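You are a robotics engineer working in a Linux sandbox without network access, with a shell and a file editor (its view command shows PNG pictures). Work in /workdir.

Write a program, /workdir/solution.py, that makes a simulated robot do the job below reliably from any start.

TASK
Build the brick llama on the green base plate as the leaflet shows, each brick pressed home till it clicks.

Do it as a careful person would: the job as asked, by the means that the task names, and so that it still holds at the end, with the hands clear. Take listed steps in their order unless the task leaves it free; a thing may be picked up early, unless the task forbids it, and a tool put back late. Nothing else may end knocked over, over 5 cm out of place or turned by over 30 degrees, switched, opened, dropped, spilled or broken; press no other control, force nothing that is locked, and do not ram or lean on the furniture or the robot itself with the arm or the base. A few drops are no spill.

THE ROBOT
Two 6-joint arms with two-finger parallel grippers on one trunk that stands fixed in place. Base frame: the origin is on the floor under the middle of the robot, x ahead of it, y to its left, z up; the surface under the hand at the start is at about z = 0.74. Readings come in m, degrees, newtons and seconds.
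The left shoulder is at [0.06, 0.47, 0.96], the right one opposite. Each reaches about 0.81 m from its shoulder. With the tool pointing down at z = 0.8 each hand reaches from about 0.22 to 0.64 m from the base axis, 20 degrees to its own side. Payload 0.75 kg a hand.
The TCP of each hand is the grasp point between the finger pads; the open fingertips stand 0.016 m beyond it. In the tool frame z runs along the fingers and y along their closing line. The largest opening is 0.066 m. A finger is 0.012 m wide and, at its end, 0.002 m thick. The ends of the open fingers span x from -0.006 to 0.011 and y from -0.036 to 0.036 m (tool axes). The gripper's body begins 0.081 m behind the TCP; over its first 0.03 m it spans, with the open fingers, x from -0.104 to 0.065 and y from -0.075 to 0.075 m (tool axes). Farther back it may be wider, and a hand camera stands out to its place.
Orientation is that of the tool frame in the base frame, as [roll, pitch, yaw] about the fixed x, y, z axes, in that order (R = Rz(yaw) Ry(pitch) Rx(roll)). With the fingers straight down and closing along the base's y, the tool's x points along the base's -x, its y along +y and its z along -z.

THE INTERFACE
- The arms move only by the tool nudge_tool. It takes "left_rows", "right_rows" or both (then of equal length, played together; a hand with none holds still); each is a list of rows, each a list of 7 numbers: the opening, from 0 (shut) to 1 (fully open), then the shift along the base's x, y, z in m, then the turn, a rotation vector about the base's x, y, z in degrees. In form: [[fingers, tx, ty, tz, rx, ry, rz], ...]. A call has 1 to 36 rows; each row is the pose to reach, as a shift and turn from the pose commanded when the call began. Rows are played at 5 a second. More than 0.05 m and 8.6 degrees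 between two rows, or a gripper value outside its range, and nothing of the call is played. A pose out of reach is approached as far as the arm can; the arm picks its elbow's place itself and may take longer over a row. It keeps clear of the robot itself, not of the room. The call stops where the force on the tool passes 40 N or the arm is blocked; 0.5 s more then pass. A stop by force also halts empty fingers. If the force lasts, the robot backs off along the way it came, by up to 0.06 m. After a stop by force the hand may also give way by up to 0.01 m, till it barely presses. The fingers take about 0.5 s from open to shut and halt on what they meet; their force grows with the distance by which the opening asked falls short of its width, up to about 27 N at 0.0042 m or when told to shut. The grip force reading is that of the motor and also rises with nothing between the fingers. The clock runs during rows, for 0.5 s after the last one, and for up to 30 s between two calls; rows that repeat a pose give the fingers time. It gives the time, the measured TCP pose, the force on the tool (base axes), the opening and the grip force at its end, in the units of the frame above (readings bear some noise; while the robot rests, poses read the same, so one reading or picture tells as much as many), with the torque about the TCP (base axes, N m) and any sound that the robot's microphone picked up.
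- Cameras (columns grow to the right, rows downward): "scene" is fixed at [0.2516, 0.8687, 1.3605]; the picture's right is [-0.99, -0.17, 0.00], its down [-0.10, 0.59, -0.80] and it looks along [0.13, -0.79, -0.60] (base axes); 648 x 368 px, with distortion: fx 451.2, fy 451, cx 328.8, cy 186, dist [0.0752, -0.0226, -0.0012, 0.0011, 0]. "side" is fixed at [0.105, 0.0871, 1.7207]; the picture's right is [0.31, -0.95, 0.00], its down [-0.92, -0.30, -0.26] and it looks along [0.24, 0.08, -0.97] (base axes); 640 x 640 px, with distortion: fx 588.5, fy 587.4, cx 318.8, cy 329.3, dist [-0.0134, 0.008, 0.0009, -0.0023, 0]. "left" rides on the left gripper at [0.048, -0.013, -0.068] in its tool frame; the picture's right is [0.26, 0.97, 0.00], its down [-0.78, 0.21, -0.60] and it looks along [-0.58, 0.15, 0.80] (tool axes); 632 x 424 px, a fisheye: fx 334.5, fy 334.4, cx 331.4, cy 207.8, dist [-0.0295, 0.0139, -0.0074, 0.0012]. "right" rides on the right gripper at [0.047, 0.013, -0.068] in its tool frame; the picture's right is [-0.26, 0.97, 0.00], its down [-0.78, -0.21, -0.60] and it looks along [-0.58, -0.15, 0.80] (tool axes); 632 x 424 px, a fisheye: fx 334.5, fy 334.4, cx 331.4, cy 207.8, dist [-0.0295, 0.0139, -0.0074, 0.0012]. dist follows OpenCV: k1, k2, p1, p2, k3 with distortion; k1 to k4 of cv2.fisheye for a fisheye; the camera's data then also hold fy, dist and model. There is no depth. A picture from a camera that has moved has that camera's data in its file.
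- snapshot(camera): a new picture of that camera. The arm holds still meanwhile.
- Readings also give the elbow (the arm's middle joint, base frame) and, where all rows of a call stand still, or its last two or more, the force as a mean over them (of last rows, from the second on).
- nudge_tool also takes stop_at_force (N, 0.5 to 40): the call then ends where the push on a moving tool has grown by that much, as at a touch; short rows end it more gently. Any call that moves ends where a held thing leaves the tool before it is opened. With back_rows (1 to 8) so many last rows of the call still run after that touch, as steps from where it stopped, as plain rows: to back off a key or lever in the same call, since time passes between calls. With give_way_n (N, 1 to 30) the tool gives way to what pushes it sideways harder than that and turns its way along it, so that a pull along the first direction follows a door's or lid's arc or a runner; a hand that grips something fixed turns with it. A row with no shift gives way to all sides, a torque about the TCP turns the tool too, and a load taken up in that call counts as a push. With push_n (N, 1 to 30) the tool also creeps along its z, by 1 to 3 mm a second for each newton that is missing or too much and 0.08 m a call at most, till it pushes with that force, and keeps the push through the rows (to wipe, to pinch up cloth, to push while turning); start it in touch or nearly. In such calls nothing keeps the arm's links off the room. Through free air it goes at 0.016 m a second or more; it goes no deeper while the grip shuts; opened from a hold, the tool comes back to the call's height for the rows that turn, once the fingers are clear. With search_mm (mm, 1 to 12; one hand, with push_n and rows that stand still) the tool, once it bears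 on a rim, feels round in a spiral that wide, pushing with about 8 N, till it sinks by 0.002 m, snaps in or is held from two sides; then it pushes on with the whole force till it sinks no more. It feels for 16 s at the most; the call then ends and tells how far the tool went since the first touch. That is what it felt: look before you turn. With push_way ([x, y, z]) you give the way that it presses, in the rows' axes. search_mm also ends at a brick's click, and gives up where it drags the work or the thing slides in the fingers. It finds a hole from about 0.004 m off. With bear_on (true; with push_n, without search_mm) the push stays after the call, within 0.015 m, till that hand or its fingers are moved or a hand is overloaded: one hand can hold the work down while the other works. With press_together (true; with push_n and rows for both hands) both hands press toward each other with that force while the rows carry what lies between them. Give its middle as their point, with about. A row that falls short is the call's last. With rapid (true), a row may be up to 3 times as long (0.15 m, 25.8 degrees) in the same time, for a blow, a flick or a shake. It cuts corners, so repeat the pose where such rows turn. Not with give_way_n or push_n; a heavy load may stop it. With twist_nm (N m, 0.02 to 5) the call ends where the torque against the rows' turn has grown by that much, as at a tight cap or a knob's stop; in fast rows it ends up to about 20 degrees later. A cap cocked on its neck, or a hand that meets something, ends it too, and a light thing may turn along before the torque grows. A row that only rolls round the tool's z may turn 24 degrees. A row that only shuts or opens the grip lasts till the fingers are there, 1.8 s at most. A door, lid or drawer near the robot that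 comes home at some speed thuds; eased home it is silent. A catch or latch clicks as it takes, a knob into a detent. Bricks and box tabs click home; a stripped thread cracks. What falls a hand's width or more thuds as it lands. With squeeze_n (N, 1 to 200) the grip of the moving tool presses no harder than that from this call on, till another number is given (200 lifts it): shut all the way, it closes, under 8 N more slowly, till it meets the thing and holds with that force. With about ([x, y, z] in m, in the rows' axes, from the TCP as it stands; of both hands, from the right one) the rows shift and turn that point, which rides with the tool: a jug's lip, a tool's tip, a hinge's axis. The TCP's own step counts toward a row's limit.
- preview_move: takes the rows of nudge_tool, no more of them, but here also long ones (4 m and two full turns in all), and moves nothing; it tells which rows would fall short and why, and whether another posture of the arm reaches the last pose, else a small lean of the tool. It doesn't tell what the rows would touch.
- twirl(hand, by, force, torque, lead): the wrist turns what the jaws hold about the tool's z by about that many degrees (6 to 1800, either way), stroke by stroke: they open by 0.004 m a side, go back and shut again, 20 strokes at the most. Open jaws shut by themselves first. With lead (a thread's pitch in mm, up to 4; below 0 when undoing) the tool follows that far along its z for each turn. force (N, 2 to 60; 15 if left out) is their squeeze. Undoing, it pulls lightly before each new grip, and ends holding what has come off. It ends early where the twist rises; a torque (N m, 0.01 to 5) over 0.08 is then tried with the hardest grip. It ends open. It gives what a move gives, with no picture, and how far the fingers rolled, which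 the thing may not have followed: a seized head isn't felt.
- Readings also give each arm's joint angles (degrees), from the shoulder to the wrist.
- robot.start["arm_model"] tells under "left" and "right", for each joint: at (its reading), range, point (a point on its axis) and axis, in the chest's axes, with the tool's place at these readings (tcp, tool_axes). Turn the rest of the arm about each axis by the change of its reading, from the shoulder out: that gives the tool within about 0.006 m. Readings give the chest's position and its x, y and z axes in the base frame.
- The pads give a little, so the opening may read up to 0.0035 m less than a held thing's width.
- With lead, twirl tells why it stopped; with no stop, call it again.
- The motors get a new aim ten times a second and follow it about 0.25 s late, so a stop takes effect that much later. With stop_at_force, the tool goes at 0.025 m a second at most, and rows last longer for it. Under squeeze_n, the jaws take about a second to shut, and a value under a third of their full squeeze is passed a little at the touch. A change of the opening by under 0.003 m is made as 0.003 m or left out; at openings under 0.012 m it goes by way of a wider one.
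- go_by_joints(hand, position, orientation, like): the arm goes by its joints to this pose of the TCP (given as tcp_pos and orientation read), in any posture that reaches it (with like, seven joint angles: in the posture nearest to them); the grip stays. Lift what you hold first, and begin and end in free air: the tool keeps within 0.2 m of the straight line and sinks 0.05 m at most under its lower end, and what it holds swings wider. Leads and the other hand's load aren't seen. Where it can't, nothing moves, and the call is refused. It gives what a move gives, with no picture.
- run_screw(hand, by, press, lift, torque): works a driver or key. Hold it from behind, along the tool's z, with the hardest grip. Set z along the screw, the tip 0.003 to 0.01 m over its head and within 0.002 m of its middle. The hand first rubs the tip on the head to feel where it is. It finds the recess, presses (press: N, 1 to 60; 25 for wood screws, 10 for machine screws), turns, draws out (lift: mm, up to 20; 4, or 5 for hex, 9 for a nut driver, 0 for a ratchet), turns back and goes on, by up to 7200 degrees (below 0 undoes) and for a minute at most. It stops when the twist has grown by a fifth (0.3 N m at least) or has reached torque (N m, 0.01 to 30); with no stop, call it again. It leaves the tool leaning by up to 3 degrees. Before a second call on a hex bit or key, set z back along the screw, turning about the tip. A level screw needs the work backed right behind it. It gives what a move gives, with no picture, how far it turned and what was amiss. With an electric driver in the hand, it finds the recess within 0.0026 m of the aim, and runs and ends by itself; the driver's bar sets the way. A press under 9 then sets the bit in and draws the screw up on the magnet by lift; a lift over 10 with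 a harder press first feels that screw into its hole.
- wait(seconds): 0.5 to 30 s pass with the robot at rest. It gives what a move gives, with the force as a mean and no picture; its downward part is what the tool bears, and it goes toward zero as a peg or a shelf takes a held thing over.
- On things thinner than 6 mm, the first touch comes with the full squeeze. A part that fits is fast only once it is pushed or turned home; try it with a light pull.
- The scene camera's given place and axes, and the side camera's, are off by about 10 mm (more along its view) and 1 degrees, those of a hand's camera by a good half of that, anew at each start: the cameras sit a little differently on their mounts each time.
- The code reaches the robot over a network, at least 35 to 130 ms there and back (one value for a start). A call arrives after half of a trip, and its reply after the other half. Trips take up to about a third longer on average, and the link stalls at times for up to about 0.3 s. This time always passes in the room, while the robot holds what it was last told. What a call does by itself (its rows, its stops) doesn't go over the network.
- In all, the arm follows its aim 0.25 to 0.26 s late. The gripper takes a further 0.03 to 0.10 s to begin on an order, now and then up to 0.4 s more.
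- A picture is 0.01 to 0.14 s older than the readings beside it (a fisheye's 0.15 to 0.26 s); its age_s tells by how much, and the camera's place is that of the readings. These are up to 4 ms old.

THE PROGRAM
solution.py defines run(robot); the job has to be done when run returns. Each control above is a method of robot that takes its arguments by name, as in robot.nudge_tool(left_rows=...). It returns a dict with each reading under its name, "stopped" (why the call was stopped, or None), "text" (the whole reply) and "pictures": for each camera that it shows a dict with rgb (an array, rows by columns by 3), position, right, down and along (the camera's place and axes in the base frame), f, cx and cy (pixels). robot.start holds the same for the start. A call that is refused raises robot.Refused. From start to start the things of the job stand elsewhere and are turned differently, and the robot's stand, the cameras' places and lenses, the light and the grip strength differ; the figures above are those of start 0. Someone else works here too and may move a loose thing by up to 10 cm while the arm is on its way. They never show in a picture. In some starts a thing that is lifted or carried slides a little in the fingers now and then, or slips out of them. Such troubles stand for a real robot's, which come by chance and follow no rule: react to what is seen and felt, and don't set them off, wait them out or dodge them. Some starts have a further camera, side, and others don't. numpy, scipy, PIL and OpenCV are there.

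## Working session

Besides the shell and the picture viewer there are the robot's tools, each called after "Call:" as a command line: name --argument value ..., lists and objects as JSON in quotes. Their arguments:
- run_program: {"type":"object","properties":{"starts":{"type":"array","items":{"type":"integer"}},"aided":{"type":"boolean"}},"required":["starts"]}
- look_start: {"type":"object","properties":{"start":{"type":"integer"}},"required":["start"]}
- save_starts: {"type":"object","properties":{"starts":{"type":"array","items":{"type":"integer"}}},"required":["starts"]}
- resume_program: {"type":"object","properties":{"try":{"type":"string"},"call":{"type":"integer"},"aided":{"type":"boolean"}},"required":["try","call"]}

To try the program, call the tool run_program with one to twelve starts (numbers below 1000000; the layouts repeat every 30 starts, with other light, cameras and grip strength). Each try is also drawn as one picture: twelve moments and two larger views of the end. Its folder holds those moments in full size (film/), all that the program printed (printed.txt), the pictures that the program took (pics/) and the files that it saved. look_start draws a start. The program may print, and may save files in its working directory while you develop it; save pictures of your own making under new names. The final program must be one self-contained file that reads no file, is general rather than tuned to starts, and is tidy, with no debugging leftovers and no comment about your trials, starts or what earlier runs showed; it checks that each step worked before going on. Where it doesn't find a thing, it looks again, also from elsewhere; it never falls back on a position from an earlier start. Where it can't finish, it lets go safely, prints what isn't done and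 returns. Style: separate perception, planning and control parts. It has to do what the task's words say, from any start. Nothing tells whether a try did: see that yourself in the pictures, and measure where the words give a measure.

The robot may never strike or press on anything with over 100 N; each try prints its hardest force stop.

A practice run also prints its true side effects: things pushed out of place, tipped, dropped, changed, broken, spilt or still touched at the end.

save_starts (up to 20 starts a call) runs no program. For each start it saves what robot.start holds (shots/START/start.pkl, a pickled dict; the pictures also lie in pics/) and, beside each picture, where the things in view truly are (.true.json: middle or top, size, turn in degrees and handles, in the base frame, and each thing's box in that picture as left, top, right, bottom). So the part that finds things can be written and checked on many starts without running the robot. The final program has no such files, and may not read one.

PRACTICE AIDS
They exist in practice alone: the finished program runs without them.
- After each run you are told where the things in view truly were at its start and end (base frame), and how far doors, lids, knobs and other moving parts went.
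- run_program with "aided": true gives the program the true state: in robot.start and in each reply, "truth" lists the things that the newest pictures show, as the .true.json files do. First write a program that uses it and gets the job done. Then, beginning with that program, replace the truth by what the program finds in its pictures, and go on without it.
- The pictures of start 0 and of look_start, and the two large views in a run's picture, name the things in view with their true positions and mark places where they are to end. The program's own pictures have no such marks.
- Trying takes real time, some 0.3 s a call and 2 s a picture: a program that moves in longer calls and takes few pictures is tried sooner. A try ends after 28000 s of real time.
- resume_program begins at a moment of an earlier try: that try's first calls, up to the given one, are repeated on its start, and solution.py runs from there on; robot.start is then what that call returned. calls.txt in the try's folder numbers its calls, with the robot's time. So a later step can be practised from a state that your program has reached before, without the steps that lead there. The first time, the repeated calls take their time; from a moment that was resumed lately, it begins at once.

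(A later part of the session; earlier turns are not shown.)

Call:
run_program --starts '[198,199,200,201,202,203,204,205,206,207,208,209]'

```text
start 198: the program ran to its end; ended at 947 s after 402 calls; force stops 0; side effects: none; picture: runs/063_start198/film.png
truly, at the start (base frame, m): green base plate middle [0.558, 0.091, 0.751], turned -179.0 degrees; brown two-by-two brick middle [0.316, 0.067, 0.758], turned 73.0 degrees; brown two-by-two brick middle [0.376, -0.189, 0.758], turned -102.0 degrees; white two-by-two brick middle [0.491, -0.193, 0.758], turned 70.0 degrees; white two-by-two brick middle [0.31, -0.052, 0.758], turned 43.0 degrees; white two-by-six brick middle [0.582, 0.019, 0.758], turned -6.0 degrees; white two-by-two sloped brick middle [0.327, 0.01, 0.758], turned 48.0 degrees; red two-by-two brick middle [0.483, 0.201, 0.758], turned 34.0 degrees; white two-by-three brick middle [0.576, -0.106, 0.758], turned -137.0 degrees; yellow round brick middle [0.385, 0.106, 0.758], turned 107.0 degrees; pink two-by-two brick middle [0.581, 0.238, 0.758], turned -69.0 degrees; white two-by-two brick middle [0.329, 0.14, 0.758], turned 54.0 degrees; beige two-by-three brick middle [0.501, -0.003, 0.758], turned -97.0 degrees; white two-by-two sloped brick middle [0.421, 0.189, 0.758], turned 61.0 degrees; brown one-by-two brick middle [0.577, 0.181, 0.758], turned 100.0 degrees; blue play board middle [0.569, 0.001, 0.743], turned -91.0 degrees
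truly, at the end (base frame, m): green base plate middle [0.442, 0.084, 0.751], turned 60.0 degrees; brown two-by-two brick middle [0.45, 0.098, 0.764], turned 151.0 degrees; brown two-by-two brick middle [0.418, 0.043, 0.764], turned -120.0 degrees; white two-by-two brick middle [0.458, 0.113, 0.86], turned 60.0 degrees; white two-by-two brick middle [0.45, 0.098, 0.783], turned 61.0 degrees; white two-by-six brick middle [0.434, 0.071, 0.803], turned -120.0 degrees; white two-by-two sloped brick middle [0.465, 0.127, 0.898], turned 61.0 degrees; red two-by-two brick middle [0.434, 0.071, 0.822], turned 60.0 degrees; white two-by-three brick middle [0.454, 0.105, 0.822], turned -120.0 degrees; yellow round brick middle [0.434, 0.071, 0.841], turned 61.0 degrees; pink two-by-two brick middle [0.458, 0.113, 0.841], turned -120.0 degrees; white two-by-two brick middle [0.418, 0.043, 0.783], turned 60.0 degrees; beige two-by-three brick middle [0.461, 0.12, 0.879], turned -119.0 degrees; white two-by-two sloped brick middle [0.418, 0.043, 0.822], turned -119.0 degrees; brown one-by-two brick middle [0.454, 0.106, 0.899], turned -29.0 degrees; folded teal t-shirt middle [0.455, -0.39, 0.771], turned -89.0 degrees
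truly, parts that move: linen box right latch turns from 0 (shut) to 120 (open) degrees: 118 at the start, 118 to 118 on the way, 118 at the end
Mishap: the left arm did not get there: stopped in row 6 (left hand): the held thing left the tool; the commanded pose is now the measured one.
The llama is built.

start 199: the program ran to its end; ended at 713 s after 321 calls; force stops 0; side effects: none; picture: runs/063_start199/film.png
truly, at the start (base frame, m): green base plate middle [0.398, 0.148, 0.751], turned 179.0 degrees; brown two-by-two brick middle [0.456, -0.031, 0.758], turned -23.0 degrees; brown two-by-two brick middle [0.346, -0.005, 0.758], turned -38.0 degrees; white two-by-two brick middle [0.395, 0.058, 0.758], turned 71.0 degrees; white two-by-two brick middle [0.436, 0.246, 0.758], turned 35.0 degrees; white two-by-six brick middle [0.575, 0.319, 0.758], turned -106.0 degrees; white two-by-two sloped brick middle [0.54, 0.149, 0.758], turned 13.0 degrees; red two-by-two brick middle [0.487, 0.43, 0.758], turned -141.0 degrees; white two-by-three brick middle [0.578, 0.012, 0.758], turned 161.0 degrees; yellow round brick middle [0.343, 0.218, 0.758], turned 167.0 degrees; pink two-by-two brick middle [0.564, 0.45, 0.758], turned -11.0 degrees; white two-by-two brick middle [0.322, 0.306, 0.758], turned -144.0 degrees; beige two-by-three brick middle [0.568, 0.229, 0.758], turned 141.0 degrees; white two-by-two sloped brick middle [0.286, 0.373, 0.758], turned 128.0 degrees; brown one-by-two brick middle [0.396, 0.469, 0.752], turned 154.0 degrees; folded teal t-shirt middle [0.455, -0.19, 0.771], turned -89.0 degrees
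truly, at the end (base frame, m): green base plate middle [0.396, 0.15, 0.751], turned 179.0 degrees; brown two-by-two brick middle [0.348, 0.15, 0.764], turned 89.0 degrees; brown two-by-two brick middle [0.412, 0.15, 0.764], turned -1.0 degrees; white two-by-two brick middle [0.427, 0.15, 0.86], turned 180.0 degrees; white two-by-two brick middle [0.412, 0.15, 0.783], turned 89.0 degrees; white two-by-six brick middle [0.379, 0.15, 0.803], turned -1.0 degrees; white two-by-two sloped brick middle [0.443, 0.15, 0.899], turned 0.0 degrees; red two-by-two brick middle [0.379, 0.15, 0.822], turned 89.0 degrees; white two-by-three brick middle [0.419, 0.15, 0.822], turned 179.0 degrees; yellow round brick middle [0.379, 0.15, 0.841], turned -91.0 degrees; pink two-by-two brick middle [0.427, 0.15, 0.841], turned -1.0 degrees; white two-by-two brick middle [0.347, 0.15, 0.783], turned 179.0 degrees; beige two-by-three brick middle [0.435, 0.15, 0.879], turned 180.0 degrees; white two-by-two sloped brick middle [0.347, 0.15, 0.822], turned 179.0 degrees; brown one-by-two brick middle [0.419, 0.15, 0.899], turned 89.0 degrees; tennis ball middle [0.528, 0.542, 0.778], turned 106.0 degrees
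The llama is built.

start 200: the program ran to its end; ended at 978 s after 425 calls; force stops 0; side effects: none; picture: runs/063_start200/film.png
truly, at the start (base frame, m): green base plate middle [0.57, -0.082, 0.751], turned 111.0 degrees; brown two-by-two brick middle [0.498, 0.095, 0.758], turned -21.0 degrees; brown two-by-two brick middle [0.446, -0.137, 0.758], turned 65.0 degrees; white two-by-two brick middle [0.393, 0.009, 0.758], turned 81.0 degrees; white two-by-two brick middle [0.463, 0.005, 0.758], turned 121.0 degrees; white two-by-six brick middle [0.587, 0.295, 0.758], turned -14.0 degrees; white two-by-two sloped brick middle [0.405, 0.117, 0.758], turned 32.0 degrees; red two-by-two brick middle [0.446, 0.316, 0.755], turned -143.0 degrees; white two-by-three brick middle [0.614, 0.139, 0.758], turned 103.0 degrees; yellow round brick middle [0.394, -0.081, 0.758], turned 98.0 degrees; pink two-by-two brick middle [0.327, -0.058, 0.758], turned 161.0 degrees; white two-by-two brick middle [0.339, 0.222, 0.758], turned 146.0 degrees; beige two-by-three brick middle [0.328, 0.074, 0.758], turned 19.0 degrees; white two-by-two sloped brick middle [0.328, 0.14, 0.758], turned -27.0 degrees; brown one-by-two brick middle [0.533, 0.202, 0.758], turned -115.0 degrees; blue play board middle [0.615, 0.05, 0.743], turned -90.0 degrees
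truly, at the end (base frame, m): green base plate middle [0.431, -0.148, 0.751], turned -180.0 degrees; brown two-by-two brick middle [0.383, -0.148, 0.764], turned 0.0 degrees; brown two-by-two brick middle [0.447, -0.148, 0.764], turned 90.0 degrees; white two-by-two brick middle [0.383, -0.148, 0.783], turned 90.0 degrees; white two-by-two brick middle [0.447, -0.148, 0.783], turned 90.0 degrees; white two-by-six brick middle [0.415, -0.148, 0.802], turned -180.0 degrees; white two-by-two sloped brick middle [0.479, -0.148, 0.899], turned 0.0 degrees; red two-by-two brick middle [0.415, -0.148, 0.822], turned -90.0 degrees; white two-by-three brick middle [0.455, -0.148, 0.822], turned 0.0 degrees; yellow round brick middle [0.415, -0.148, 0.841], turned -180.0 degrees; pink two-by-two brick middle [0.463, -0.148, 0.841], turned 90.0 degrees; white two-by-two brick middle [0.463, -0.148, 0.86], turned 0.0 degrees; beige two-by-three brick middle [0.471, -0.148, 0.879], turned 0.0 degrees; white two-by-two sloped brick middle [0.383, -0.148, 0.822], turned -180.0 degrees; brown one-by-two brick middle [0.455, -0.148, 0.899], turned -90.0 degrees; tennis ball middle [0.499, 0.406, 0.778], turned 86.0 degrees
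The llama is built.

start 201: the program ran to its end; ended at 956 s after 417 calls; force stops 0; side effects: none; picture: runs/063_start201/film.png
truly, at the start (base frame, m): green base plate middle [0.424, 0.073, 0.751], turned 100.0 degrees; brown two-by-two brick middle [0.333, 0.065, 0.758], turned 52.0 degrees; brown two-by-two brick middle [0.284, -0.091, 0.758], turned 103.0 degrees; white two-by-two brick middle [0.573, 0.118, 0.758], turned 33.0 degrees; white two-by-two brick middle [0.589, -0.224, 0.758], turned -154.0 degrees; white two-by-six brick middle [0.297, 0.163, 0.758], turned -84.0 degrees; white two-by-two sloped brick middle [0.522, 0.009, 0.758], turned 74.0 degrees; red two-by-two brick middle [0.587, 0.22, 0.758], turned 88.0 degrees; white two-by-three brick middle [0.452, -0.22, 0.758], turned 142.0 degrees; yellow round brick middle [0.571, -0.111, 0.758], turned -174.0 degrees; pink two-by-two brick middle [0.579, 0.039, 0.758], turned -73.0 degrees; white two-by-two brick middle [0.469, -0.047, 0.758], turned -152.0 degrees; beige two-by-three brick middle [0.403, -0.081, 0.758], turned 39.0 degrees; white two-by-two sloped brick middle [0.505, 0.26, 0.756], turned 15.0 degrees; brown one-by-two brick middle [0.455, 0.199, 0.758], turned 35.0 degrees; tennis ball middle [0.467, 0.366, 0.778], turned 58.0 degrees
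truly, at the end (base frame, m): green base plate middle [0.426, 0.076, 0.751], turned 101.0 degrees; brown two-by-two brick middle [0.435, 0.028, 0.764], turned 11.0 degrees; brown two-by-two brick middle [0.423, 0.091, 0.764], turned 101.0 degrees; white two-by-two brick middle [0.423, 0.091, 0.783], turned 101.0 degrees; white two-by-two brick middle [0.42, 0.108, 0.86], turned -79.0 degrees; white two-by-six brick middle [0.429, 0.06, 0.803], turned -79.0 degrees; white two-by-two sloped brick middle [0.417, 0.124, 0.898], turned 101.0 degrees; red two-by-two brick middle [0.429, 0.06, 0.822], turned 11.0 degrees; white two-by-three brick middle [0.421, 0.099, 0.822], turned 101.0 degrees; yellow round brick middle [0.429, 0.06, 0.841], turned -79.0 degrees; pink two-by-two brick middle [0.42, 0.108, 0.841], turned -79.0 degrees; white two-by-two brick middle [0.435, 0.029, 0.783], turned -169.0 degrees; beige two-by-three brick middle [0.418, 0.116, 0.879], turned 101.0 degrees; white two-by-two sloped brick middle [0.435, 0.029, 0.822], turned -79.0 degrees; brown one-by-two brick middle [0.421, 0.1, 0.899], turned -170.0 degrees; folded teal t-shirt middle [0.455, -0.39, 0.771], turned -89.0 degrees
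The llama is built.

start 202: the program ran to its end; ended at 772 s after 349 calls; force stops 0; side effects: none; picture: runs/063_start202/film.png
truly, at the start (base frame, m): green base plate middle [0.438, 0.055, 0.751], turned -91.0 degrees; brown two-by-two brick middle [0.562, 0.193, 0.758], turned -35.0 degrees; brown two-by-two brick middle [0.344, 0.044, 0.758], turned -118.0 degrees; white two-by-two brick middle [0.274, 0.033, 0.758], turned -106.0 degrees; white two-by-two brick middle [0.328, -0.022, 0.758], turned -110.0 degrees; white two-by-six brick middle [0.503, 0.248, 0.758], turned 87.0 degrees; white two-by-two sloped brick middle [0.436, 0.263, 0.758], turned -106.0 degrees; red two-by-two brick middle [0.314, 0.11, 0.758], turned -102.0 degrees; white two-by-three brick middle [0.594, 0.042, 0.758], turned -60.0 degrees; yellow round brick middle [0.552, 0.137, 0.758], turned 74.0 degrees; pink two-by-two brick middle [0.358, 0.252, 0.758], turned 1.0 degrees; white two-by-two brick middle [0.367, 0.103, 0.758], turned 30.0 degrees; beige two-by-three brick middle [0.479, -0.135, 0.758], turned -177.0 degrees; white two-by-two sloped brick middle [0.303, 0.256, 0.758], turned 45.0 degrees; brown one-by-two brick middle [0.374, 0.17, 0.758], turned 158.0 degrees; blue play board middle [0.561, 0.055, 0.743], turned -91.0 degrees
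truly, at the end (base frame, m): green base plate middle [0.444, 0.053, 0.751], turned -91.0 degrees; brown two-by-two brick middle [0.444, 0.005, 0.764], turned -91.0 degrees; brown two-by-two brick middle [0.444, 0.069, 0.764], turned 179.0 degrees; white two-by-two brick middle [0.444, 0.069, 0.783], turned -1.0 degrees; white two-by-two brick middle [0.444, 0.086, 0.86], turned -91.0 degrees; white two-by-six brick middle [0.444, 0.037, 0.803], turned 89.0 degrees; white two-by-two sloped brick middle [0.445, 0.102, 0.899], turned 89.0 degrees; red two-by-two brick middle [0.444, 0.037, 0.822], turned 179.0 degrees; white two-by-three brick middle [0.444, 0.077, 0.822], turned -91.0 degrees; yellow round brick middle [0.444, 0.037, 0.841], turned -1.0 degrees; pink two-by-two brick middle [0.444, 0.086, 0.841], turned -1.0 degrees; white two-by-two brick middle [0.444, 0.005, 0.783], turned -1.0 degrees; beige two-by-three brick middle [0.445, 0.094, 0.879], turned 89.0 degrees; white two-by-two sloped brick middle [0.444, 0.005, 0.822], turned -91.0 degrees; brown one-by-two brick middle [0.444, 0.078, 0.899], turned -1.0 degrees; folded teal t-shirt middle [0.455, -0.34, 0.771], turned -89.0 degrees
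The llama is built.

start 203: the program ran to its end; ended at 988 s after 426 calls; force stops 0; side effects: none; picture: runs/063_start203/film.png
truly, at the start (base frame, m): green base plate middle [0.599, -0.075, 0.751], turned 105.0 degrees; brown two-by-two brick middle [0.461, 0.021, 0.758], turned -3.0 degrees; brown two-by-two brick middle [0.301, -0.025, 0.758], turned -17.0 degrees; white two-by-two brick middle [0.559, -0.194, 0.758], turned -92.0 degrees; white two-by-two brick middle [0.316, -0.203, 0.758], turned -121.0 degrees; white two-by-six brick middle [0.558, 0.148, 0.758], turned -108.0 degrees; white two-by-two sloped brick middle [0.348, 0.113, 0.758], turned -30.0 degrees; red two-by-two brick middle [0.599, 0.24, 0.758], turned 95.0 degrees; white two-by-three brick middle [0.444, -0.082, 0.758], turned -9.0 degrees; yellow round brick middle [0.359, -0.064, 0.758], turned -140.0 degrees; pink two-by-two brick middle [0.291, 0.052, 0.758], turned -125.0 degrees; white two-by-two brick middle [0.496, 0.088, 0.758], turned 176.0 degrees; beige two-by-three brick middle [0.454, -0.229, 0.758], turned -112.0 degrees; white two-by-two sloped brick middle [0.359, 0.046, 0.758], turned -56.0 degrees; brown one-by-two brick middle [0.442, 0.15, 0.758], turned 144.0 degrees; folded teal t-shirt middle [0.455, -0.39, 0.771], turned -89.0 degrees
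truly, at the end (base frame, m): green base plate middle [0.414, -0.142, 0.751], turned -15.0 degrees; brown two-by-two brick middle [0.46, -0.154, 0.764], turned 75.0 degrees; brown two-by-two brick middle [0.399, -0.137, 0.764], turned 75.0 degrees; white two-by-two brick middle [0.399, -0.137, 0.783], turned -15.0 degrees; white two-by-two brick middle [0.46, -0.154, 0.783], turned -105.0 degrees; white two-by-six brick middle [0.429, -0.146, 0.803], turned 165.0 degrees; white two-by-two sloped brick middle [0.367, -0.129, 0.899], turned 165.0 degrees; red two-by-two brick middle [0.429, -0.146, 0.822], turned 75.0 degrees; white two-by-three brick middle [0.391, -0.135, 0.822], turned -15.0 degrees; yellow round brick middle [0.429, -0.146, 0.841], turned -15.0 degrees; pink two-by-two brick middle [0.383, -0.133, 0.841], turned -105.0 degrees; white two-by-two brick middle [0.383, -0.133, 0.86], turned 165.0 degrees; beige two-by-three brick middle [0.375, -0.131, 0.879], turned 165.0 degrees; white two-by-two sloped brick middle [0.46, -0.154, 0.822], turned -15.0 degrees; brown one-by-two brick middle [0.391, -0.135, 0.899], turned -105.0 degrees; folded teal t-shirt middle [0.455, -0.39, 0.771], turned -89.0 degrees
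truly, parts that move: linen box right latch turns from 0 (shut) to 120 (open) degrees: 118 at the start, 118 to 118 on the way, 118 at the end
The llama is built.

start 204: the program ran to its end; ended at 839 s after 408 calls; force stops 0; side effects: none; picture: runs/063_start204/film.png
truly, at the start (base frame, m): green base plate middle [0.512, 0.188, 0.751], turned -98.0 degrees; brown two-by-two brick middle [0.615, 0.289, 0.758], turned -116.0 degrees; brown two-by-two brick middle [0.5, -0.062, 0.758], turned -88.0 degrees; white two-by-two brick middle [0.65, 0.224, 0.758], turned -103.0 degrees; white two-by-two brick middle [0.329, -0.039, 0.758], turned 128.0 degrees; white two-by-six brick middle [0.637, 0.371, 0.758], turned -26.0 degrees; white two-by-two sloped brick middle [0.347, 0.12, 0.758], turned 91.0 degrees; red two-by-two brick middle [0.643, 0.164, 0.758], turned -60.0 degrees; white two-by-three brick middle [0.63, -0.005, 0.758], turned 11.0 degrees; yellow round brick middle [0.429, 0.027, 0.758], turned 1.0 degrees; pink two-by-two brick middle [0.625, 0.101, 0.758], turned 58.0 degrees; white two-by-two brick middle [0.428, 0.201, 0.758], turned -4.0 degrees; beige two-by-three brick middle [0.367, 0.238, 0.758], turned -16.0 degrees; white two-by-two sloped brick middle [0.393, 0.315, 0.758], turned 76.0 degrees; brown one-by-two brick middle [0.329, 0.359, 0.758], turned 122.0 degrees; tennis ball middle [0.564, 0.524, 0.778], turned 106.0 degrees
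truly, at the end (base frame, m): green base plate middle [0.517, 0.188, 0.751], turned -99.0 degrees; brown two-by-two brick middle [0.52, 0.204, 0.764], turned -99.0 degrees; brown two-by-two brick middle [0.51, 0.141, 0.764], turned -9.0 degrees; white two-by-two brick middle [0.522, 0.22, 0.86], turned -99.0 degrees; white two-by-two brick middle [0.52, 0.204, 0.783], turned 171.0 degrees; white two-by-six brick middle [0.515, 0.172, 0.802], turned -99.0 degrees; white two-by-two sloped brick middle [0.524, 0.236, 0.899], turned 81.0 degrees; red two-by-two brick middle [0.515, 0.172, 0.822], turned 81.0 degrees; white two-by-three brick middle [0.521, 0.212, 0.822], turned 81.0 degrees; yellow round brick middle [0.515, 0.172, 0.841], turned 81.0 degrees; pink two-by-two brick middle [0.522, 0.22, 0.841], turned -9.0 degrees; white two-by-two brick middle [0.51, 0.141, 0.783], turned -9.0 degrees; beige two-by-three brick middle [0.523, 0.228, 0.879], turned -99.0 degrees; white two-by-two sloped brick middle [0.51, 0.141, 0.822], turned -99.0 degrees; brown one-by-two brick middle [0.521, 0.212, 0.899], turned 171.0 degrees; tennis ball middle [0.564, 0.524, 0.778], turned 106.0 degrees
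The llama is built.

start 205: the program ran to its end; ended at 468 s after 138 calls; force stops 0; side effects: none; picture: runs/063_start205/film.png
truly, at the start (base frame, m): green base plate middle [0.439, 0.016, 0.751], turned -174.0 degrees; brown two-by-two brick middle [0.588, -0.049, 0.758], turned -143.0 degrees; brown two-by-two brick middle [0.463, -0.155, 0.758], turned 12.0 degrees; white two-by-two brick middle [0.428, 0.134, 0.758], turned 86.0 degrees; white two-by-two brick middle [0.353, -0.062, 0.758], turned 178.0 degrees; white two-by-six brick middle [0.475, 0.216, 0.758], turned 46.0 degrees; white two-by-two sloped brick middle [0.32, 0.317, 0.755], turned 101.0 degrees; red two-by-two brick middle [0.61, 0.214, 0.758], turned -140.0 degrees; white two-by-three brick middle [0.594, -0.159, 0.758], turned 33.0 degrees; yellow round brick middle [0.304, 0.082, 0.758], turned -22.0 degrees; pink two-by-two brick middle [0.301, 0.149, 0.758], turned 117.0 degrees; white two-by-two brick middle [0.443, 0.303, 0.758], turned 12.0 degrees; beige two-by-three brick middle [0.319, -0.146, 0.758], turned -159.0 degrees; white two-by-two sloped brick middle [0.522, 0.112, 0.758], turned -160.0 degrees; brown one-by-two brick middle [0.327, 0.22, 0.758], turned 141.0 degrees; tennis ball middle [0.461, 0.422, 0.778], turned 112.0 degrees
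truly, at the end (base frame, m): green base plate middle [0.454, 0.015, 0.751], turned -175.0 degrees; brown two-by-two brick middle [0.588, -0.049, 0.758], turned -143.0 degrees; brown two-by-two brick middle [0.438, 0.013, 0.764], turned 95.0 degrees; white two-by-two brick middle [0.428, 0.134, 0.758], turned 86.0 degrees; white two-by-two brick middle [0.353, -0.062, 0.758], turned 178.0 degrees; white two-by-six brick middle [0.475, 0.216, 0.758], turned 46.0 degrees; white two-by-two sloped brick middle [0.32, 0.317, 0.755], turned 101.0 degrees; red two-by-two brick middle [0.61, 0.214, 0.758], turned -140.0 degrees; white two-by-three brick middle [0.594, -0.159, 0.758], turned 33.0 degrees; yellow round brick middle [0.304, 0.082, 0.758], turned -22.0 degrees; pink two-by-two brick middle [0.301, 0.149, 0.758], turned 117.0 degrees; white two-by-two brick middle [0.443, 0.303, 0.758], turned 12.0 degrees; beige two-by-three brick middle [0.319, -0.146, 0.758], turned -159.0 degrees; white two-by-two sloped brick middle [0.522, 0.112, 0.758], turned -160.0 degrees; brown one-by-two brick middle [0.327, 0.22, 0.758], turned 141.0 degrees; tennis ball middle [0.461, 0.422, 0.778], turned 112.0 degrees
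Mishap: the brown 2x2 is not in the fingers.
Mishap: the brown 2x2 is not in the fingers.
Mishap: the brown 2x2 is not in the fingers.
Mishap: the brown 2x2 is not in the fingers.
Mishap: the brown 2x2 is not in the fingers.
Mishap: the brown 2x2 is not in the fingers.
Mishap: the brown 2x2 is not in the fingers.
Not built: brown 2x2, white 2x2, white 2x2, white 2x6, red 2x2, white slope, white 2x3, yellow round, pink 2x2, white 2x2, beige 2x3, brown 1x2, white slope

start 206: the program ran to its end; ended at 908 s after 387 calls; force stops 0; side effects: none; picture: runs/063_start206/film.png
truly, at the start (base frame, m): green base plate middle [0.421, 0.057, 0.751], turned 57.0 degrees; brown two-by-two brick middle [0.288, 0.123, 0.758], turned -107.0 degrees; brown two-by-two brick middle [0.3, -0.188, 0.756], turned 95.0 degrees; white two-by-two brick middle [0.438, -0.144, 0.758], turned -178.0 degrees; white two-by-two brick middle [0.538, -0.094, 0.758], turned 68.0 degrees; white two-by-six brick middle [0.583, 0.238, 0.758], turned 70.0 degrees; white two-by-two sloped brick middle [0.298, 0.305, 0.758], turned -7.0 degrees; red two-by-two brick middle [0.391, 0.322, 0.757], turned 13.0 degrees; white two-by-three brick middle [0.541, 0.08, 0.758], turned 49.0 degrees; yellow round brick middle [0.287, -0.041, 0.758], turned 64.0 degrees; pink two-by-two brick middle [0.533, 0.005, 0.758], turned -27.0 degrees; white two-by-two brick middle [0.378, 0.2, 0.758], turned -42.0 degrees; beige two-by-three brick middle [0.527, -0.145, 0.758], turned 177.0 degrees; white two-by-two sloped brick middle [0.442, 0.192, 0.758], turned -123.0 degrees; brown one-by-two brick middle [0.52, 0.174, 0.758], turned 71.0 degrees; folded teal t-shirt middle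 [0.455, -0.34, 0.771], turned -89.0 degrees
truly, at the end (base frame, m): green base plate middle [0.422, 0.056, 0.751], turned 57.0 degrees; brown two-by-two brick middle [0.43, 0.07, 0.764], turned -123.0 degrees; brown two-by-two brick middle [0.396, 0.016, 0.764], turned 57.0 degrees; white two-by-two brick middle [0.43, 0.07, 0.783], turned -123.0 degrees; white two-by-two brick middle [0.439, 0.084, 0.86], turned 148.0 degrees; white two-by-six brick middle [0.413, 0.043, 0.803], turned 57.0 degrees; white two-by-two sloped brick middle [0.396, 0.016, 0.822], turned -123.0 degrees; red two-by-two brick middle [0.413, 0.043, 0.822], turned -33.0 degrees; white two-by-three brick middle [0.434, 0.077, 0.822], turned -123.0 degrees; yellow round brick middle [0.413, 0.043, 0.841], turned 57.0 degrees; pink two-by-two brick middle [0.439, 0.084, 0.841], turned -33.0 degrees; white two-by-two brick middle [0.396, 0.016, 0.783], turned -33.0 degrees; beige two-by-three brick middle [0.443, 0.091, 0.879], turned 58.0 degrees; white two-by-two sloped brick middle [0.447, 0.098, 0.899], turned 58.0 degrees; brown one-by-two brick middle [0.434, 0.078, 0.899], turned -32.0 degrees; tennis ball middle [0.436, 0.404, 0.778], turned 87.0 degrees
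The llama is built.

start 207: the program ran to its end; ended at 997 s after 413 calls; force stops 0; side effects: none; picture: runs/063_start207/film.png
truly, at the start (base frame, m): green base plate middle [0.473, 0.105, 0.751], turned 16.0 degrees; brown two-by-two brick middle [0.627, -0.037, 0.758], turned -121.0 degrees; brown two-by-two brick middle [0.519, -0.005, 0.758], turned -169.0 degrees; white two-by-two brick middle [0.603, -0.137, 0.758], turned 175.0 degrees; white two-by-two brick middle [0.434, -0.18, 0.758], turned 43.0 degrees; white two-by-six brick middle [0.554, 0.242, 0.758], turned 88.0 degrees; white two-by-two sloped brick middle [0.599, 0.119, 0.758], turned -136.0 degrees; red two-by-two brick middle [0.605, 0.27, 0.758], turned -180.0 degrees; white two-by-three brick middle [0.618, 0.031, 0.758], turned -18.0 degrees; yellow round brick middle [0.34, -0.196, 0.758], turned 161.0 degrees; pink two-by-two brick middle [0.653, 0.2, 0.758], turned 20.0 degrees; white two-by-two brick middle [0.418, 0.205, 0.758], turned -136.0 degrees; beige two-by-three brick middle [0.374, -0.004, 0.758], turned 114.0 degrees; white two-by-two sloped brick middle [0.423, 0.308, 0.756], turned -81.0 degrees; brown one-by-two brick middle [0.347, 0.064, 0.758], turned 113.0 degrees; folded teal t-shirt middle [0.505, -0.34, 0.771], turned -89.0 degrees
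truly, at the end (base frame, m): green base plate middle [0.476, 0.103, 0.751], turned 16.0 degrees; brown two-by-two brick middle [0.522, 0.116, 0.764], turned -164.0 degrees; brown two-by-two brick middle [0.46, 0.099, 0.764], turned -164.0 degrees; white two-by-two brick middle [0.444, 0.095, 0.86], turned 106.0 degrees; white two-by-two brick middle [0.46, 0.099, 0.783], turned -164.0 degrees; white two-by-six brick middle [0.491, 0.108, 0.803], turned -164.0 degrees; white two-by-two sloped brick middle [0.522, 0.117, 0.822], turned 16.0 degrees; red two-by-two brick middle [0.491, 0.108, 0.822], turned 106.0 degrees; white two-by-three brick middle [0.452, 0.097, 0.822], turned 16.0 degrees; yellow round brick middle [0.491, 0.108, 0.841], turned 16.0 degrees; pink two-by-two brick middle [0.445, 0.094, 0.841], turned -74.0 degrees; white two-by-two brick middle [0.522, 0.116, 0.783], turned -164.0 degrees; beige two-by-three brick middle [0.437, 0.092, 0.879], turned 16.0 degrees; white two-by-two sloped brick middle [0.429, 0.09, 0.899], turned -164.0 degrees; brown one-by-two brick middle [0.452, 0.097, 0.899], turned 106.0 degrees; folded teal t-shirt middle [0.505, -0.34, 0.771], turned -89.0 degrees
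truly, parts that move: linen box right latch turns from 0 (shut) to 120 (open) degrees: 118 at the start, 118 to 118 on the way, 118 at the end
The llama is built.

start 208: the program ran to its end; ended at 768 s after 356 calls; force stops 0; side effects: none; picture: runs/063_start208/film.png
truly, at the start (base frame, m): green base plate middle [0.546, 0.197, 0.751], turned 173.0 degrees; brown two-by-two brick middle [0.421, -0.009, 0.758], turned -39.0 degrees; brown two-by-two brick middle [0.351, 0.099, 0.758], turned 154.0 degrees; white two-by-two brick middle [0.294, 0.014, 0.758], turned -175.0 degrees; white two-by-two brick middle [0.446, 0.307, 0.758], turned 24.0 degrees; white two-by-six brick middle [0.334, 0.307, 0.758], turned -80.0 degrees; white two-by-two sloped brick middle [0.52, 0.308, 0.758], turned -28.0 degrees; red two-by-two brick middle [0.577, 0.294, 0.758], turned -21.0 degrees; white two-by-three brick middle [0.496, -0.031, 0.758], turned 92.0 degrees; yellow round brick middle [0.575, -0.031, 0.758], turned -101.0 degrees; pink two-by-two brick middle [0.512, 0.092, 0.758], turned 179.0 degrees; white two-by-two brick middle [0.296, 0.16, 0.758], turned -67.0 degrees; beige two-by-three brick middle [0.424, 0.101, 0.758], turned -85.0 degrees; white two-by-two sloped brick middle [0.398, 0.25, 0.758], turned 22.0 degrees; brown one-by-two brick middle [0.579, 0.357, 0.758], turned -110.0 degrees; tennis ball middle [0.504, 0.508, 0.778], turned 125.0 degrees
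truly, at the end (base frame, m): green base plate middle [0.548, 0.196, 0.751], turned 174.0 degrees; brown two-by-two brick middle [0.596, 0.192, 0.764], turned -6.0 degrees; brown two-by-two brick middle [0.532, 0.198, 0.764], turned -96.0 degrees; white two-by-two brick middle [0.516, 0.199, 0.86], turned -96.0 degrees; white two-by-two brick middle [0.532, 0.198, 0.783], turned 84.0 degrees; white two-by-six brick middle [0.564, 0.195, 0.803], turned -6.0 degrees; white two-by-two sloped brick middle [0.5, 0.201, 0.899], turned 174.0 degrees; red two-by-two brick middle [0.564, 0.195, 0.822], turned -6.0 degrees; white two-by-three brick middle [0.524, 0.199, 0.822], turned 174.0 degrees; yellow round brick middle [0.564, 0.195, 0.841], turned -96.0 degrees; pink two-by-two brick middle [0.516, 0.199, 0.841], turned 174.0 degrees; white two-by-two brick middle [0.596, 0.192, 0.783], turned -6.0 degrees; beige two-by-three brick middle [0.508, 0.2, 0.879], turned -6.0 degrees; white two-by-two sloped brick middle [0.595, 0.191, 0.822], turned -6.0 degrees; brown one-by-two brick middle [0.524, 0.198, 0.899], turned -96.0 degrees; tennis ball middle [0.504, 0.508, 0.778], turned 125.0 degrees
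Mishap: the brown 2x2 cannot be brought to its seat as it is held.
The llama is built.

start 209: the program ran to its end; ended at 861 s after 386 calls; force stops 0; side effects: none; picture: runs/063_start209/film.png
truly, at the start (base frame, m): green base plate middle [0.473, 0.127, 0.751], turned 71.0 degrees; brown two-by-two brick middle [0.561, -0.131, 0.758], turned -87.0 degrees; brown two-by-two brick middle [0.275, 0.039, 0.758], turned 148.0 degrees; white two-by-two brick middle [0.585, 0.306, 0.758], turned 58.0 degrees; white two-by-two brick middle [0.587, -0.025, 0.758], turned 58.0 degrees; white two-by-six brick middle [0.335, 0.348, 0.758], turned -167.0 degrees; white two-by-two sloped brick middle [0.578, 0.1, 0.758], turned -108.0 degrees; red two-by-two brick middle [0.321, 0.185, 0.758], turned 49.0 degrees; white two-by-three brick middle [0.496, -0.128, 0.758], turned 151.0 degrees; yellow round brick middle [0.281, -0.087, 0.758], turned 18.0 degrees; pink two-by-two brick middle [0.377, 0.028, 0.758], turned -46.0 degrees; white two-by-two brick middle [0.367, 0.127, 0.758], turned 1.0 degrees; beige two-by-three brick middle [0.448, -0.069, 0.758], turned -175.0 degrees; white two-by-two sloped brick middle [0.582, 0.215, 0.758], turned -128.0 degrees; brown one-by-two brick middle [0.297, 0.242, 0.758], turned -45.0 degrees; tennis ball middle [0.499, 0.456, 0.778], turned 76.0 degrees
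truly, at the end (base frame, m): green base plate middle [0.473, 0.13, 0.751], turned 71.0 degrees; brown two-by-two brick middle [0.457, 0.084, 0.764], turned 71.0 degrees; brown two-by-two brick middle [0.478, 0.145, 0.764], turned 162.0 degrees; white two-by-two brick middle [0.478, 0.145, 0.783], turned 71.0 degrees; white two-by-two brick middle [0.483, 0.16, 0.86], turned 71.0 degrees; white two-by-six brick middle [0.467, 0.115, 0.803], turned 71.0 degrees; white two-by-two sloped brick middle [0.488, 0.175, 0.898], turned 71.0 degrees; red two-by-two brick middle [0.467, 0.115, 0.822], turned 71.0 degrees; white two-by-three brick middle [0.48, 0.153, 0.822], turned 71.0 degrees; yellow round brick middle [0.467, 0.115, 0.841], turned 71.0 degrees; pink two-by-two brick middle [0.483, 0.16, 0.841], turned -18.0 degrees; white two-by-two brick middle [0.457, 0.084, 0.783], turned 71.0 degrees; beige two-by-three brick middle [0.485, 0.168, 0.879], turned -109.0 degrees; white two-by-two sloped brick middle [0.457, 0.084, 0.822], turned -109.0 degrees; brown one-by-two brick middle [0.48, 0.153, 0.899], turned -19.0 degrees; tennis ball middle [0.499, 0.456, 0.778], turned 76.0 degrees
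The llama is built.
```

View /workdir/runs/063_start205/film.png

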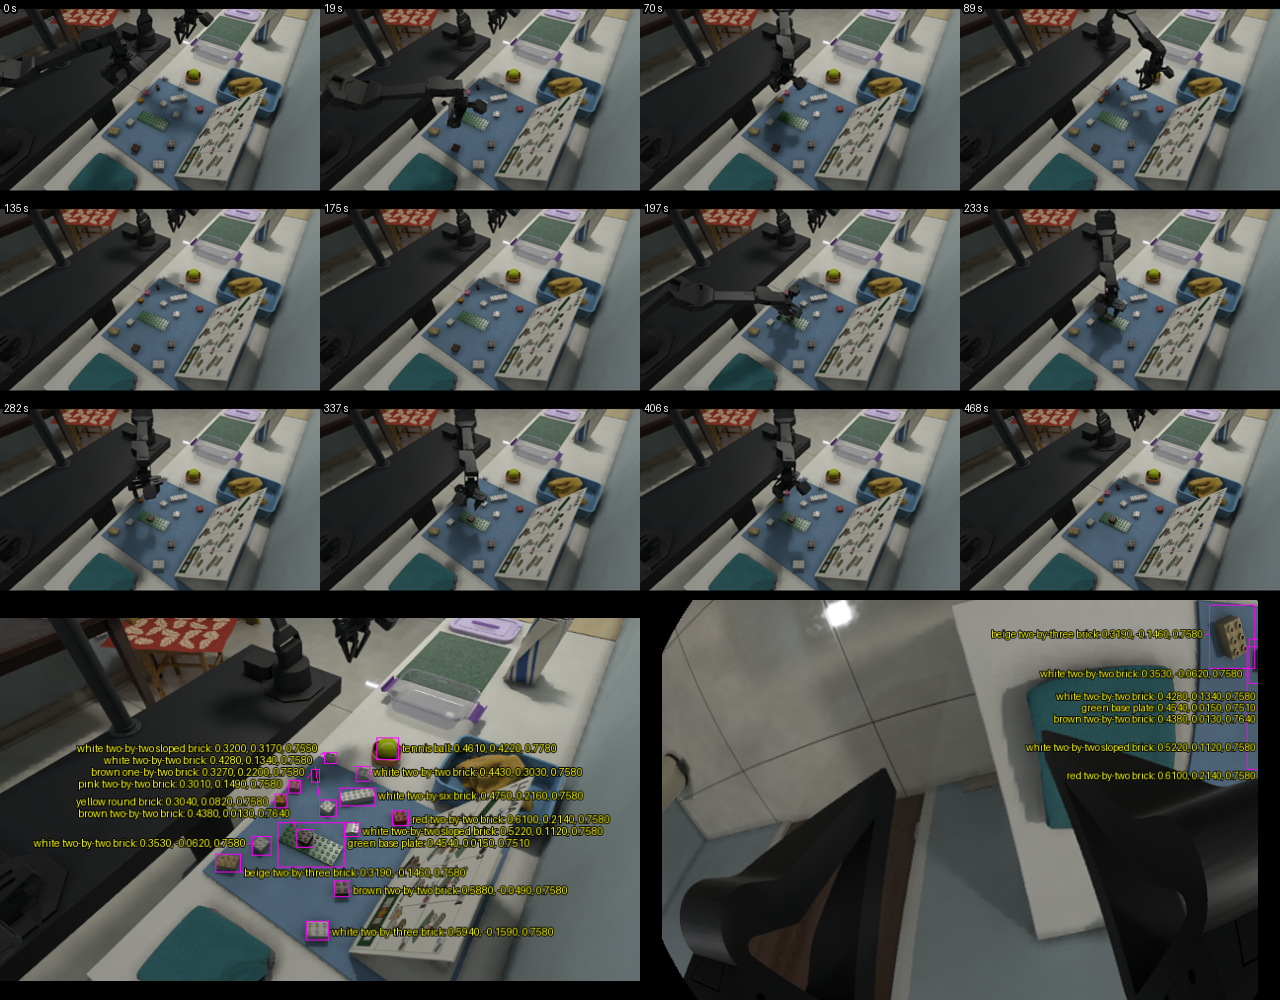

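```bash
cd /workdir && cat runs/063_start205/calls.txt | awk '{printf "%s:%s:%s  ", $1,$2,$4} END {print ""}'; ls runs/063_start205/pics | grep png | tr '\n' ' '; ls dev src
```

```text
1:3.4:nudge_tool  2:6.6:nudge_tool  3:9.1:nudge_tool  4:9.2:snapshot  5:12.4:nudge_tool  6:15.1:nudge_tool  7:15.2:snapshot  8:19.0:nudge_tool  9:21.7:nudge_tool  10:21.8:snapshot  11:24.9:nudge_tool  12:27.5:nudge_tool  13:27.6:snapshot  14:62.7:nudge_tool  15:67.5:nudge_tool  16:70.3:nudge_tool  17:70.3:snapshot  18:73.7:nudge_tool  19:76.5:nudge_tool  20:76.5:snapshot  21:79.7:nudge_tool  22:82.5:nudge_tool  23:82.5:snapshot  24:86.5:nudge_tool  25:89.0:nudge_tool  26:89.2:snapshot  27:92.6:nudge_tool  28:95.3:nudge_tool  29:95.4:snapshot  30:98.6:nudge_tool  31:101.3:nudge_tool  32:101.4:snapshot  33:134.5:nudge_tool  34:138.9:nudge_tool  35:139.0:snapshot  36:147.7:nudge_tool  37:147.8:snapshot  38:160.1:nudge_tool  39:164.1:nudge_tool  40:164.1:snapshot  41:175.4:nudge_tool  42:180.0:nudge_tool  43:180.0:snapshot  44:184.3:nudge_tool  45:186.1:nudge_tool  46:188.1:nudge_tool  47:192.7:nudge_tool  48:192.7:snapshot  49:195.0:nudge_tool  50:197.4:nudge_tool  51:197.4:snapshot  52:200.5:nudge_tool  53:200.5:snapshot  54:202.8:nudge_tool  55:202.8:snapshot  56:204.2:nudge_tool  57:206.0:nudge_tool  58:207.4:nudge_tool  59:209.3:nudge_tool  60:215.2:nudge_tool  61:220.4:nudge_tool  62:220.4:snapshot  63:229.8:nudge_tool  64:229.8:snapshot  65:233.4:nudge_tool  66:235.2:nudge_tool  67:237.0:nudge_tool  68:238.9:nudge_tool  69:241.5:nudge_tool  70:246.7:nudge_tool  71:246.7:snapshot  72:256.9:nudge_tool  73:256.9:snapshot  74:265.7:nudge_tool  75:265.8:snapshot  76:269.4:nudge_tool  77:271.2:nudge_tool  78:273.4:nudge_tool  79:275.4:nudge_tool  80:277.9:nudge_tool  81:281.9:nudge_tool  82:281.9:snapshot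  83:291.6:nudge_tool  84:291.6:snapshot  85:300.4:nudge_tool  86:300.4:snapshot  87:303.8:nudge_tool  88:305.6:nudge_tool  89:307.0:nudge_tool  90:308.9:nudge_tool  91:311.5:nudge_tool  92:316.5:nudge_tool  93:316.5:snapshot  94:326.7:nudge_tool  95:326.8:snapshot  96:336.9:nudge_tool  97:337.0:snapshot  98:340.7:nudge_tool  99:343.4:nudge_tool  100:345.2:nudge_tool  101:346.9:nudge_tool  102:348.9:nudge_tool  103:351.5:nudge_tool  104:356.6:nudge_tool  105:356.7:snapshot  106:368.1:nudge_tool  107:368.1:snapshot  108:378.6:nudge_tool  109:378.6:snapshot  110:382.3:nudge_tool  111:385.0:nudge_tool  112:386.8:nudge_tool  113:388.4:nudge_tool  114:390.3:nudge_tool  115:392.9:nudge_tool  116:396.7:nudge_tool  117:396.7:snapshot  118:405.8:nudge_tool  119:405.8:snapshot  120:414.5:nudge_tool  121:414.6:snapshot  122:418.0:nudge_tool  123:419.8:nudge_tool  124:421.6:nudge_tool  125:423.6:nudge_tool  126:426.2:nudge_tool  127:431.0:nudge_tool  128:431.0:snapshot  129:441.4:nudge_tool  130:441.5:snapshot  131:450.1:nudge_tool  132:450.2:snapshot  133:453.9:nudge_tool  134:455.7:nudge_tool  135:457.4:nudge_tool  136:459.4:nudge_tool  137:462.0:nudge_tool  138:467.6:nudge_tool  
000_left.png 000_right.png 000_scene.png 000_side.png 005_right.png 009_right.png 013_right.png 017_right.png 023_left.png 027_left.png 031_left.png 035_left.png 039_left.png 043_left.png 047_right.png 050_right.png 054_left.png 058_right.png 064_right.png 068_right.png 070_right.png 072_right.png 081_left.png 083_left.png 092_left.png 094_left.png 097_left.png 105_left.png 107_left.png 110_left.png 118_left.png 120_left.png 123_left.png 132_left.png 134_left.png 137_left.png 145_left.png 148_left.png 150_left.png 158_left.png 160_left.png 162_left.png # notes
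dev:
__pycache__
base.py
boards.pkl
build.sh
c1.pkl
c2.pkl
cal.pkl
cal0.pkl
cal1.py
cal2.py
cand_053.py
cand_061.py
col.pkl
cover.pkl
cover.py
cover2.py
cover3.py
d.sh
data.py
dbg.py
dev.py
dig.py
e1.py
e2.py
e3.py
e70.py
e71.py
e72.py
e73.py
e74.py
ed.py
exp.py
final_047.py
final_054.py
fing.py
fing2.py
joints.py
lib.py
lib_new.py
plain.py
plot.py
pp.py
raw.py
res.sh
s166.py
show.py
sim.py
sim2.py
src_047
src_054
src_before_tidy
stat.py
t1.py
t10.py
t11.py
t12.py
t13.py
t14.py
t15.py
t16.py
t17.py
t18.py
t19.py
t2.py
t20.py
t21.py
t22.py
t23.py
t24.py
t25.py
t26.py
t27.py
t28.py
t29.py
t3.py
t30.py
t31.py
t32.py
t33.py
t34.py
t35.py
t36.py
t4.py
t40.py
t41.py
t42.py
t43.py
t44.py
t45.py
t46.py
t47.py
t48.py
t49.py
t5.py
t50.py
t51.py
t52.py
t53.py
t54.py
t55.py
t56.py
t57.py
t58.py
t59.py
t6.py
t60.py
t61.py
t62.py
t63.py
t64.py
t65.py
t65b.py
t66.py
t67.py
t68.py
t69.py
t7.py
t70.py
t71.py
t72.py
t73.py
t74.py
t75.py
t8.py
t9.py
truth.py
unused.py
vis.py

src:
a_geometry.py
b_kit.py
c_fit.py
d_detect.py
e_calibrate.py
f_scene.py
g_plan.py
h_arm.py
i_build.py
```

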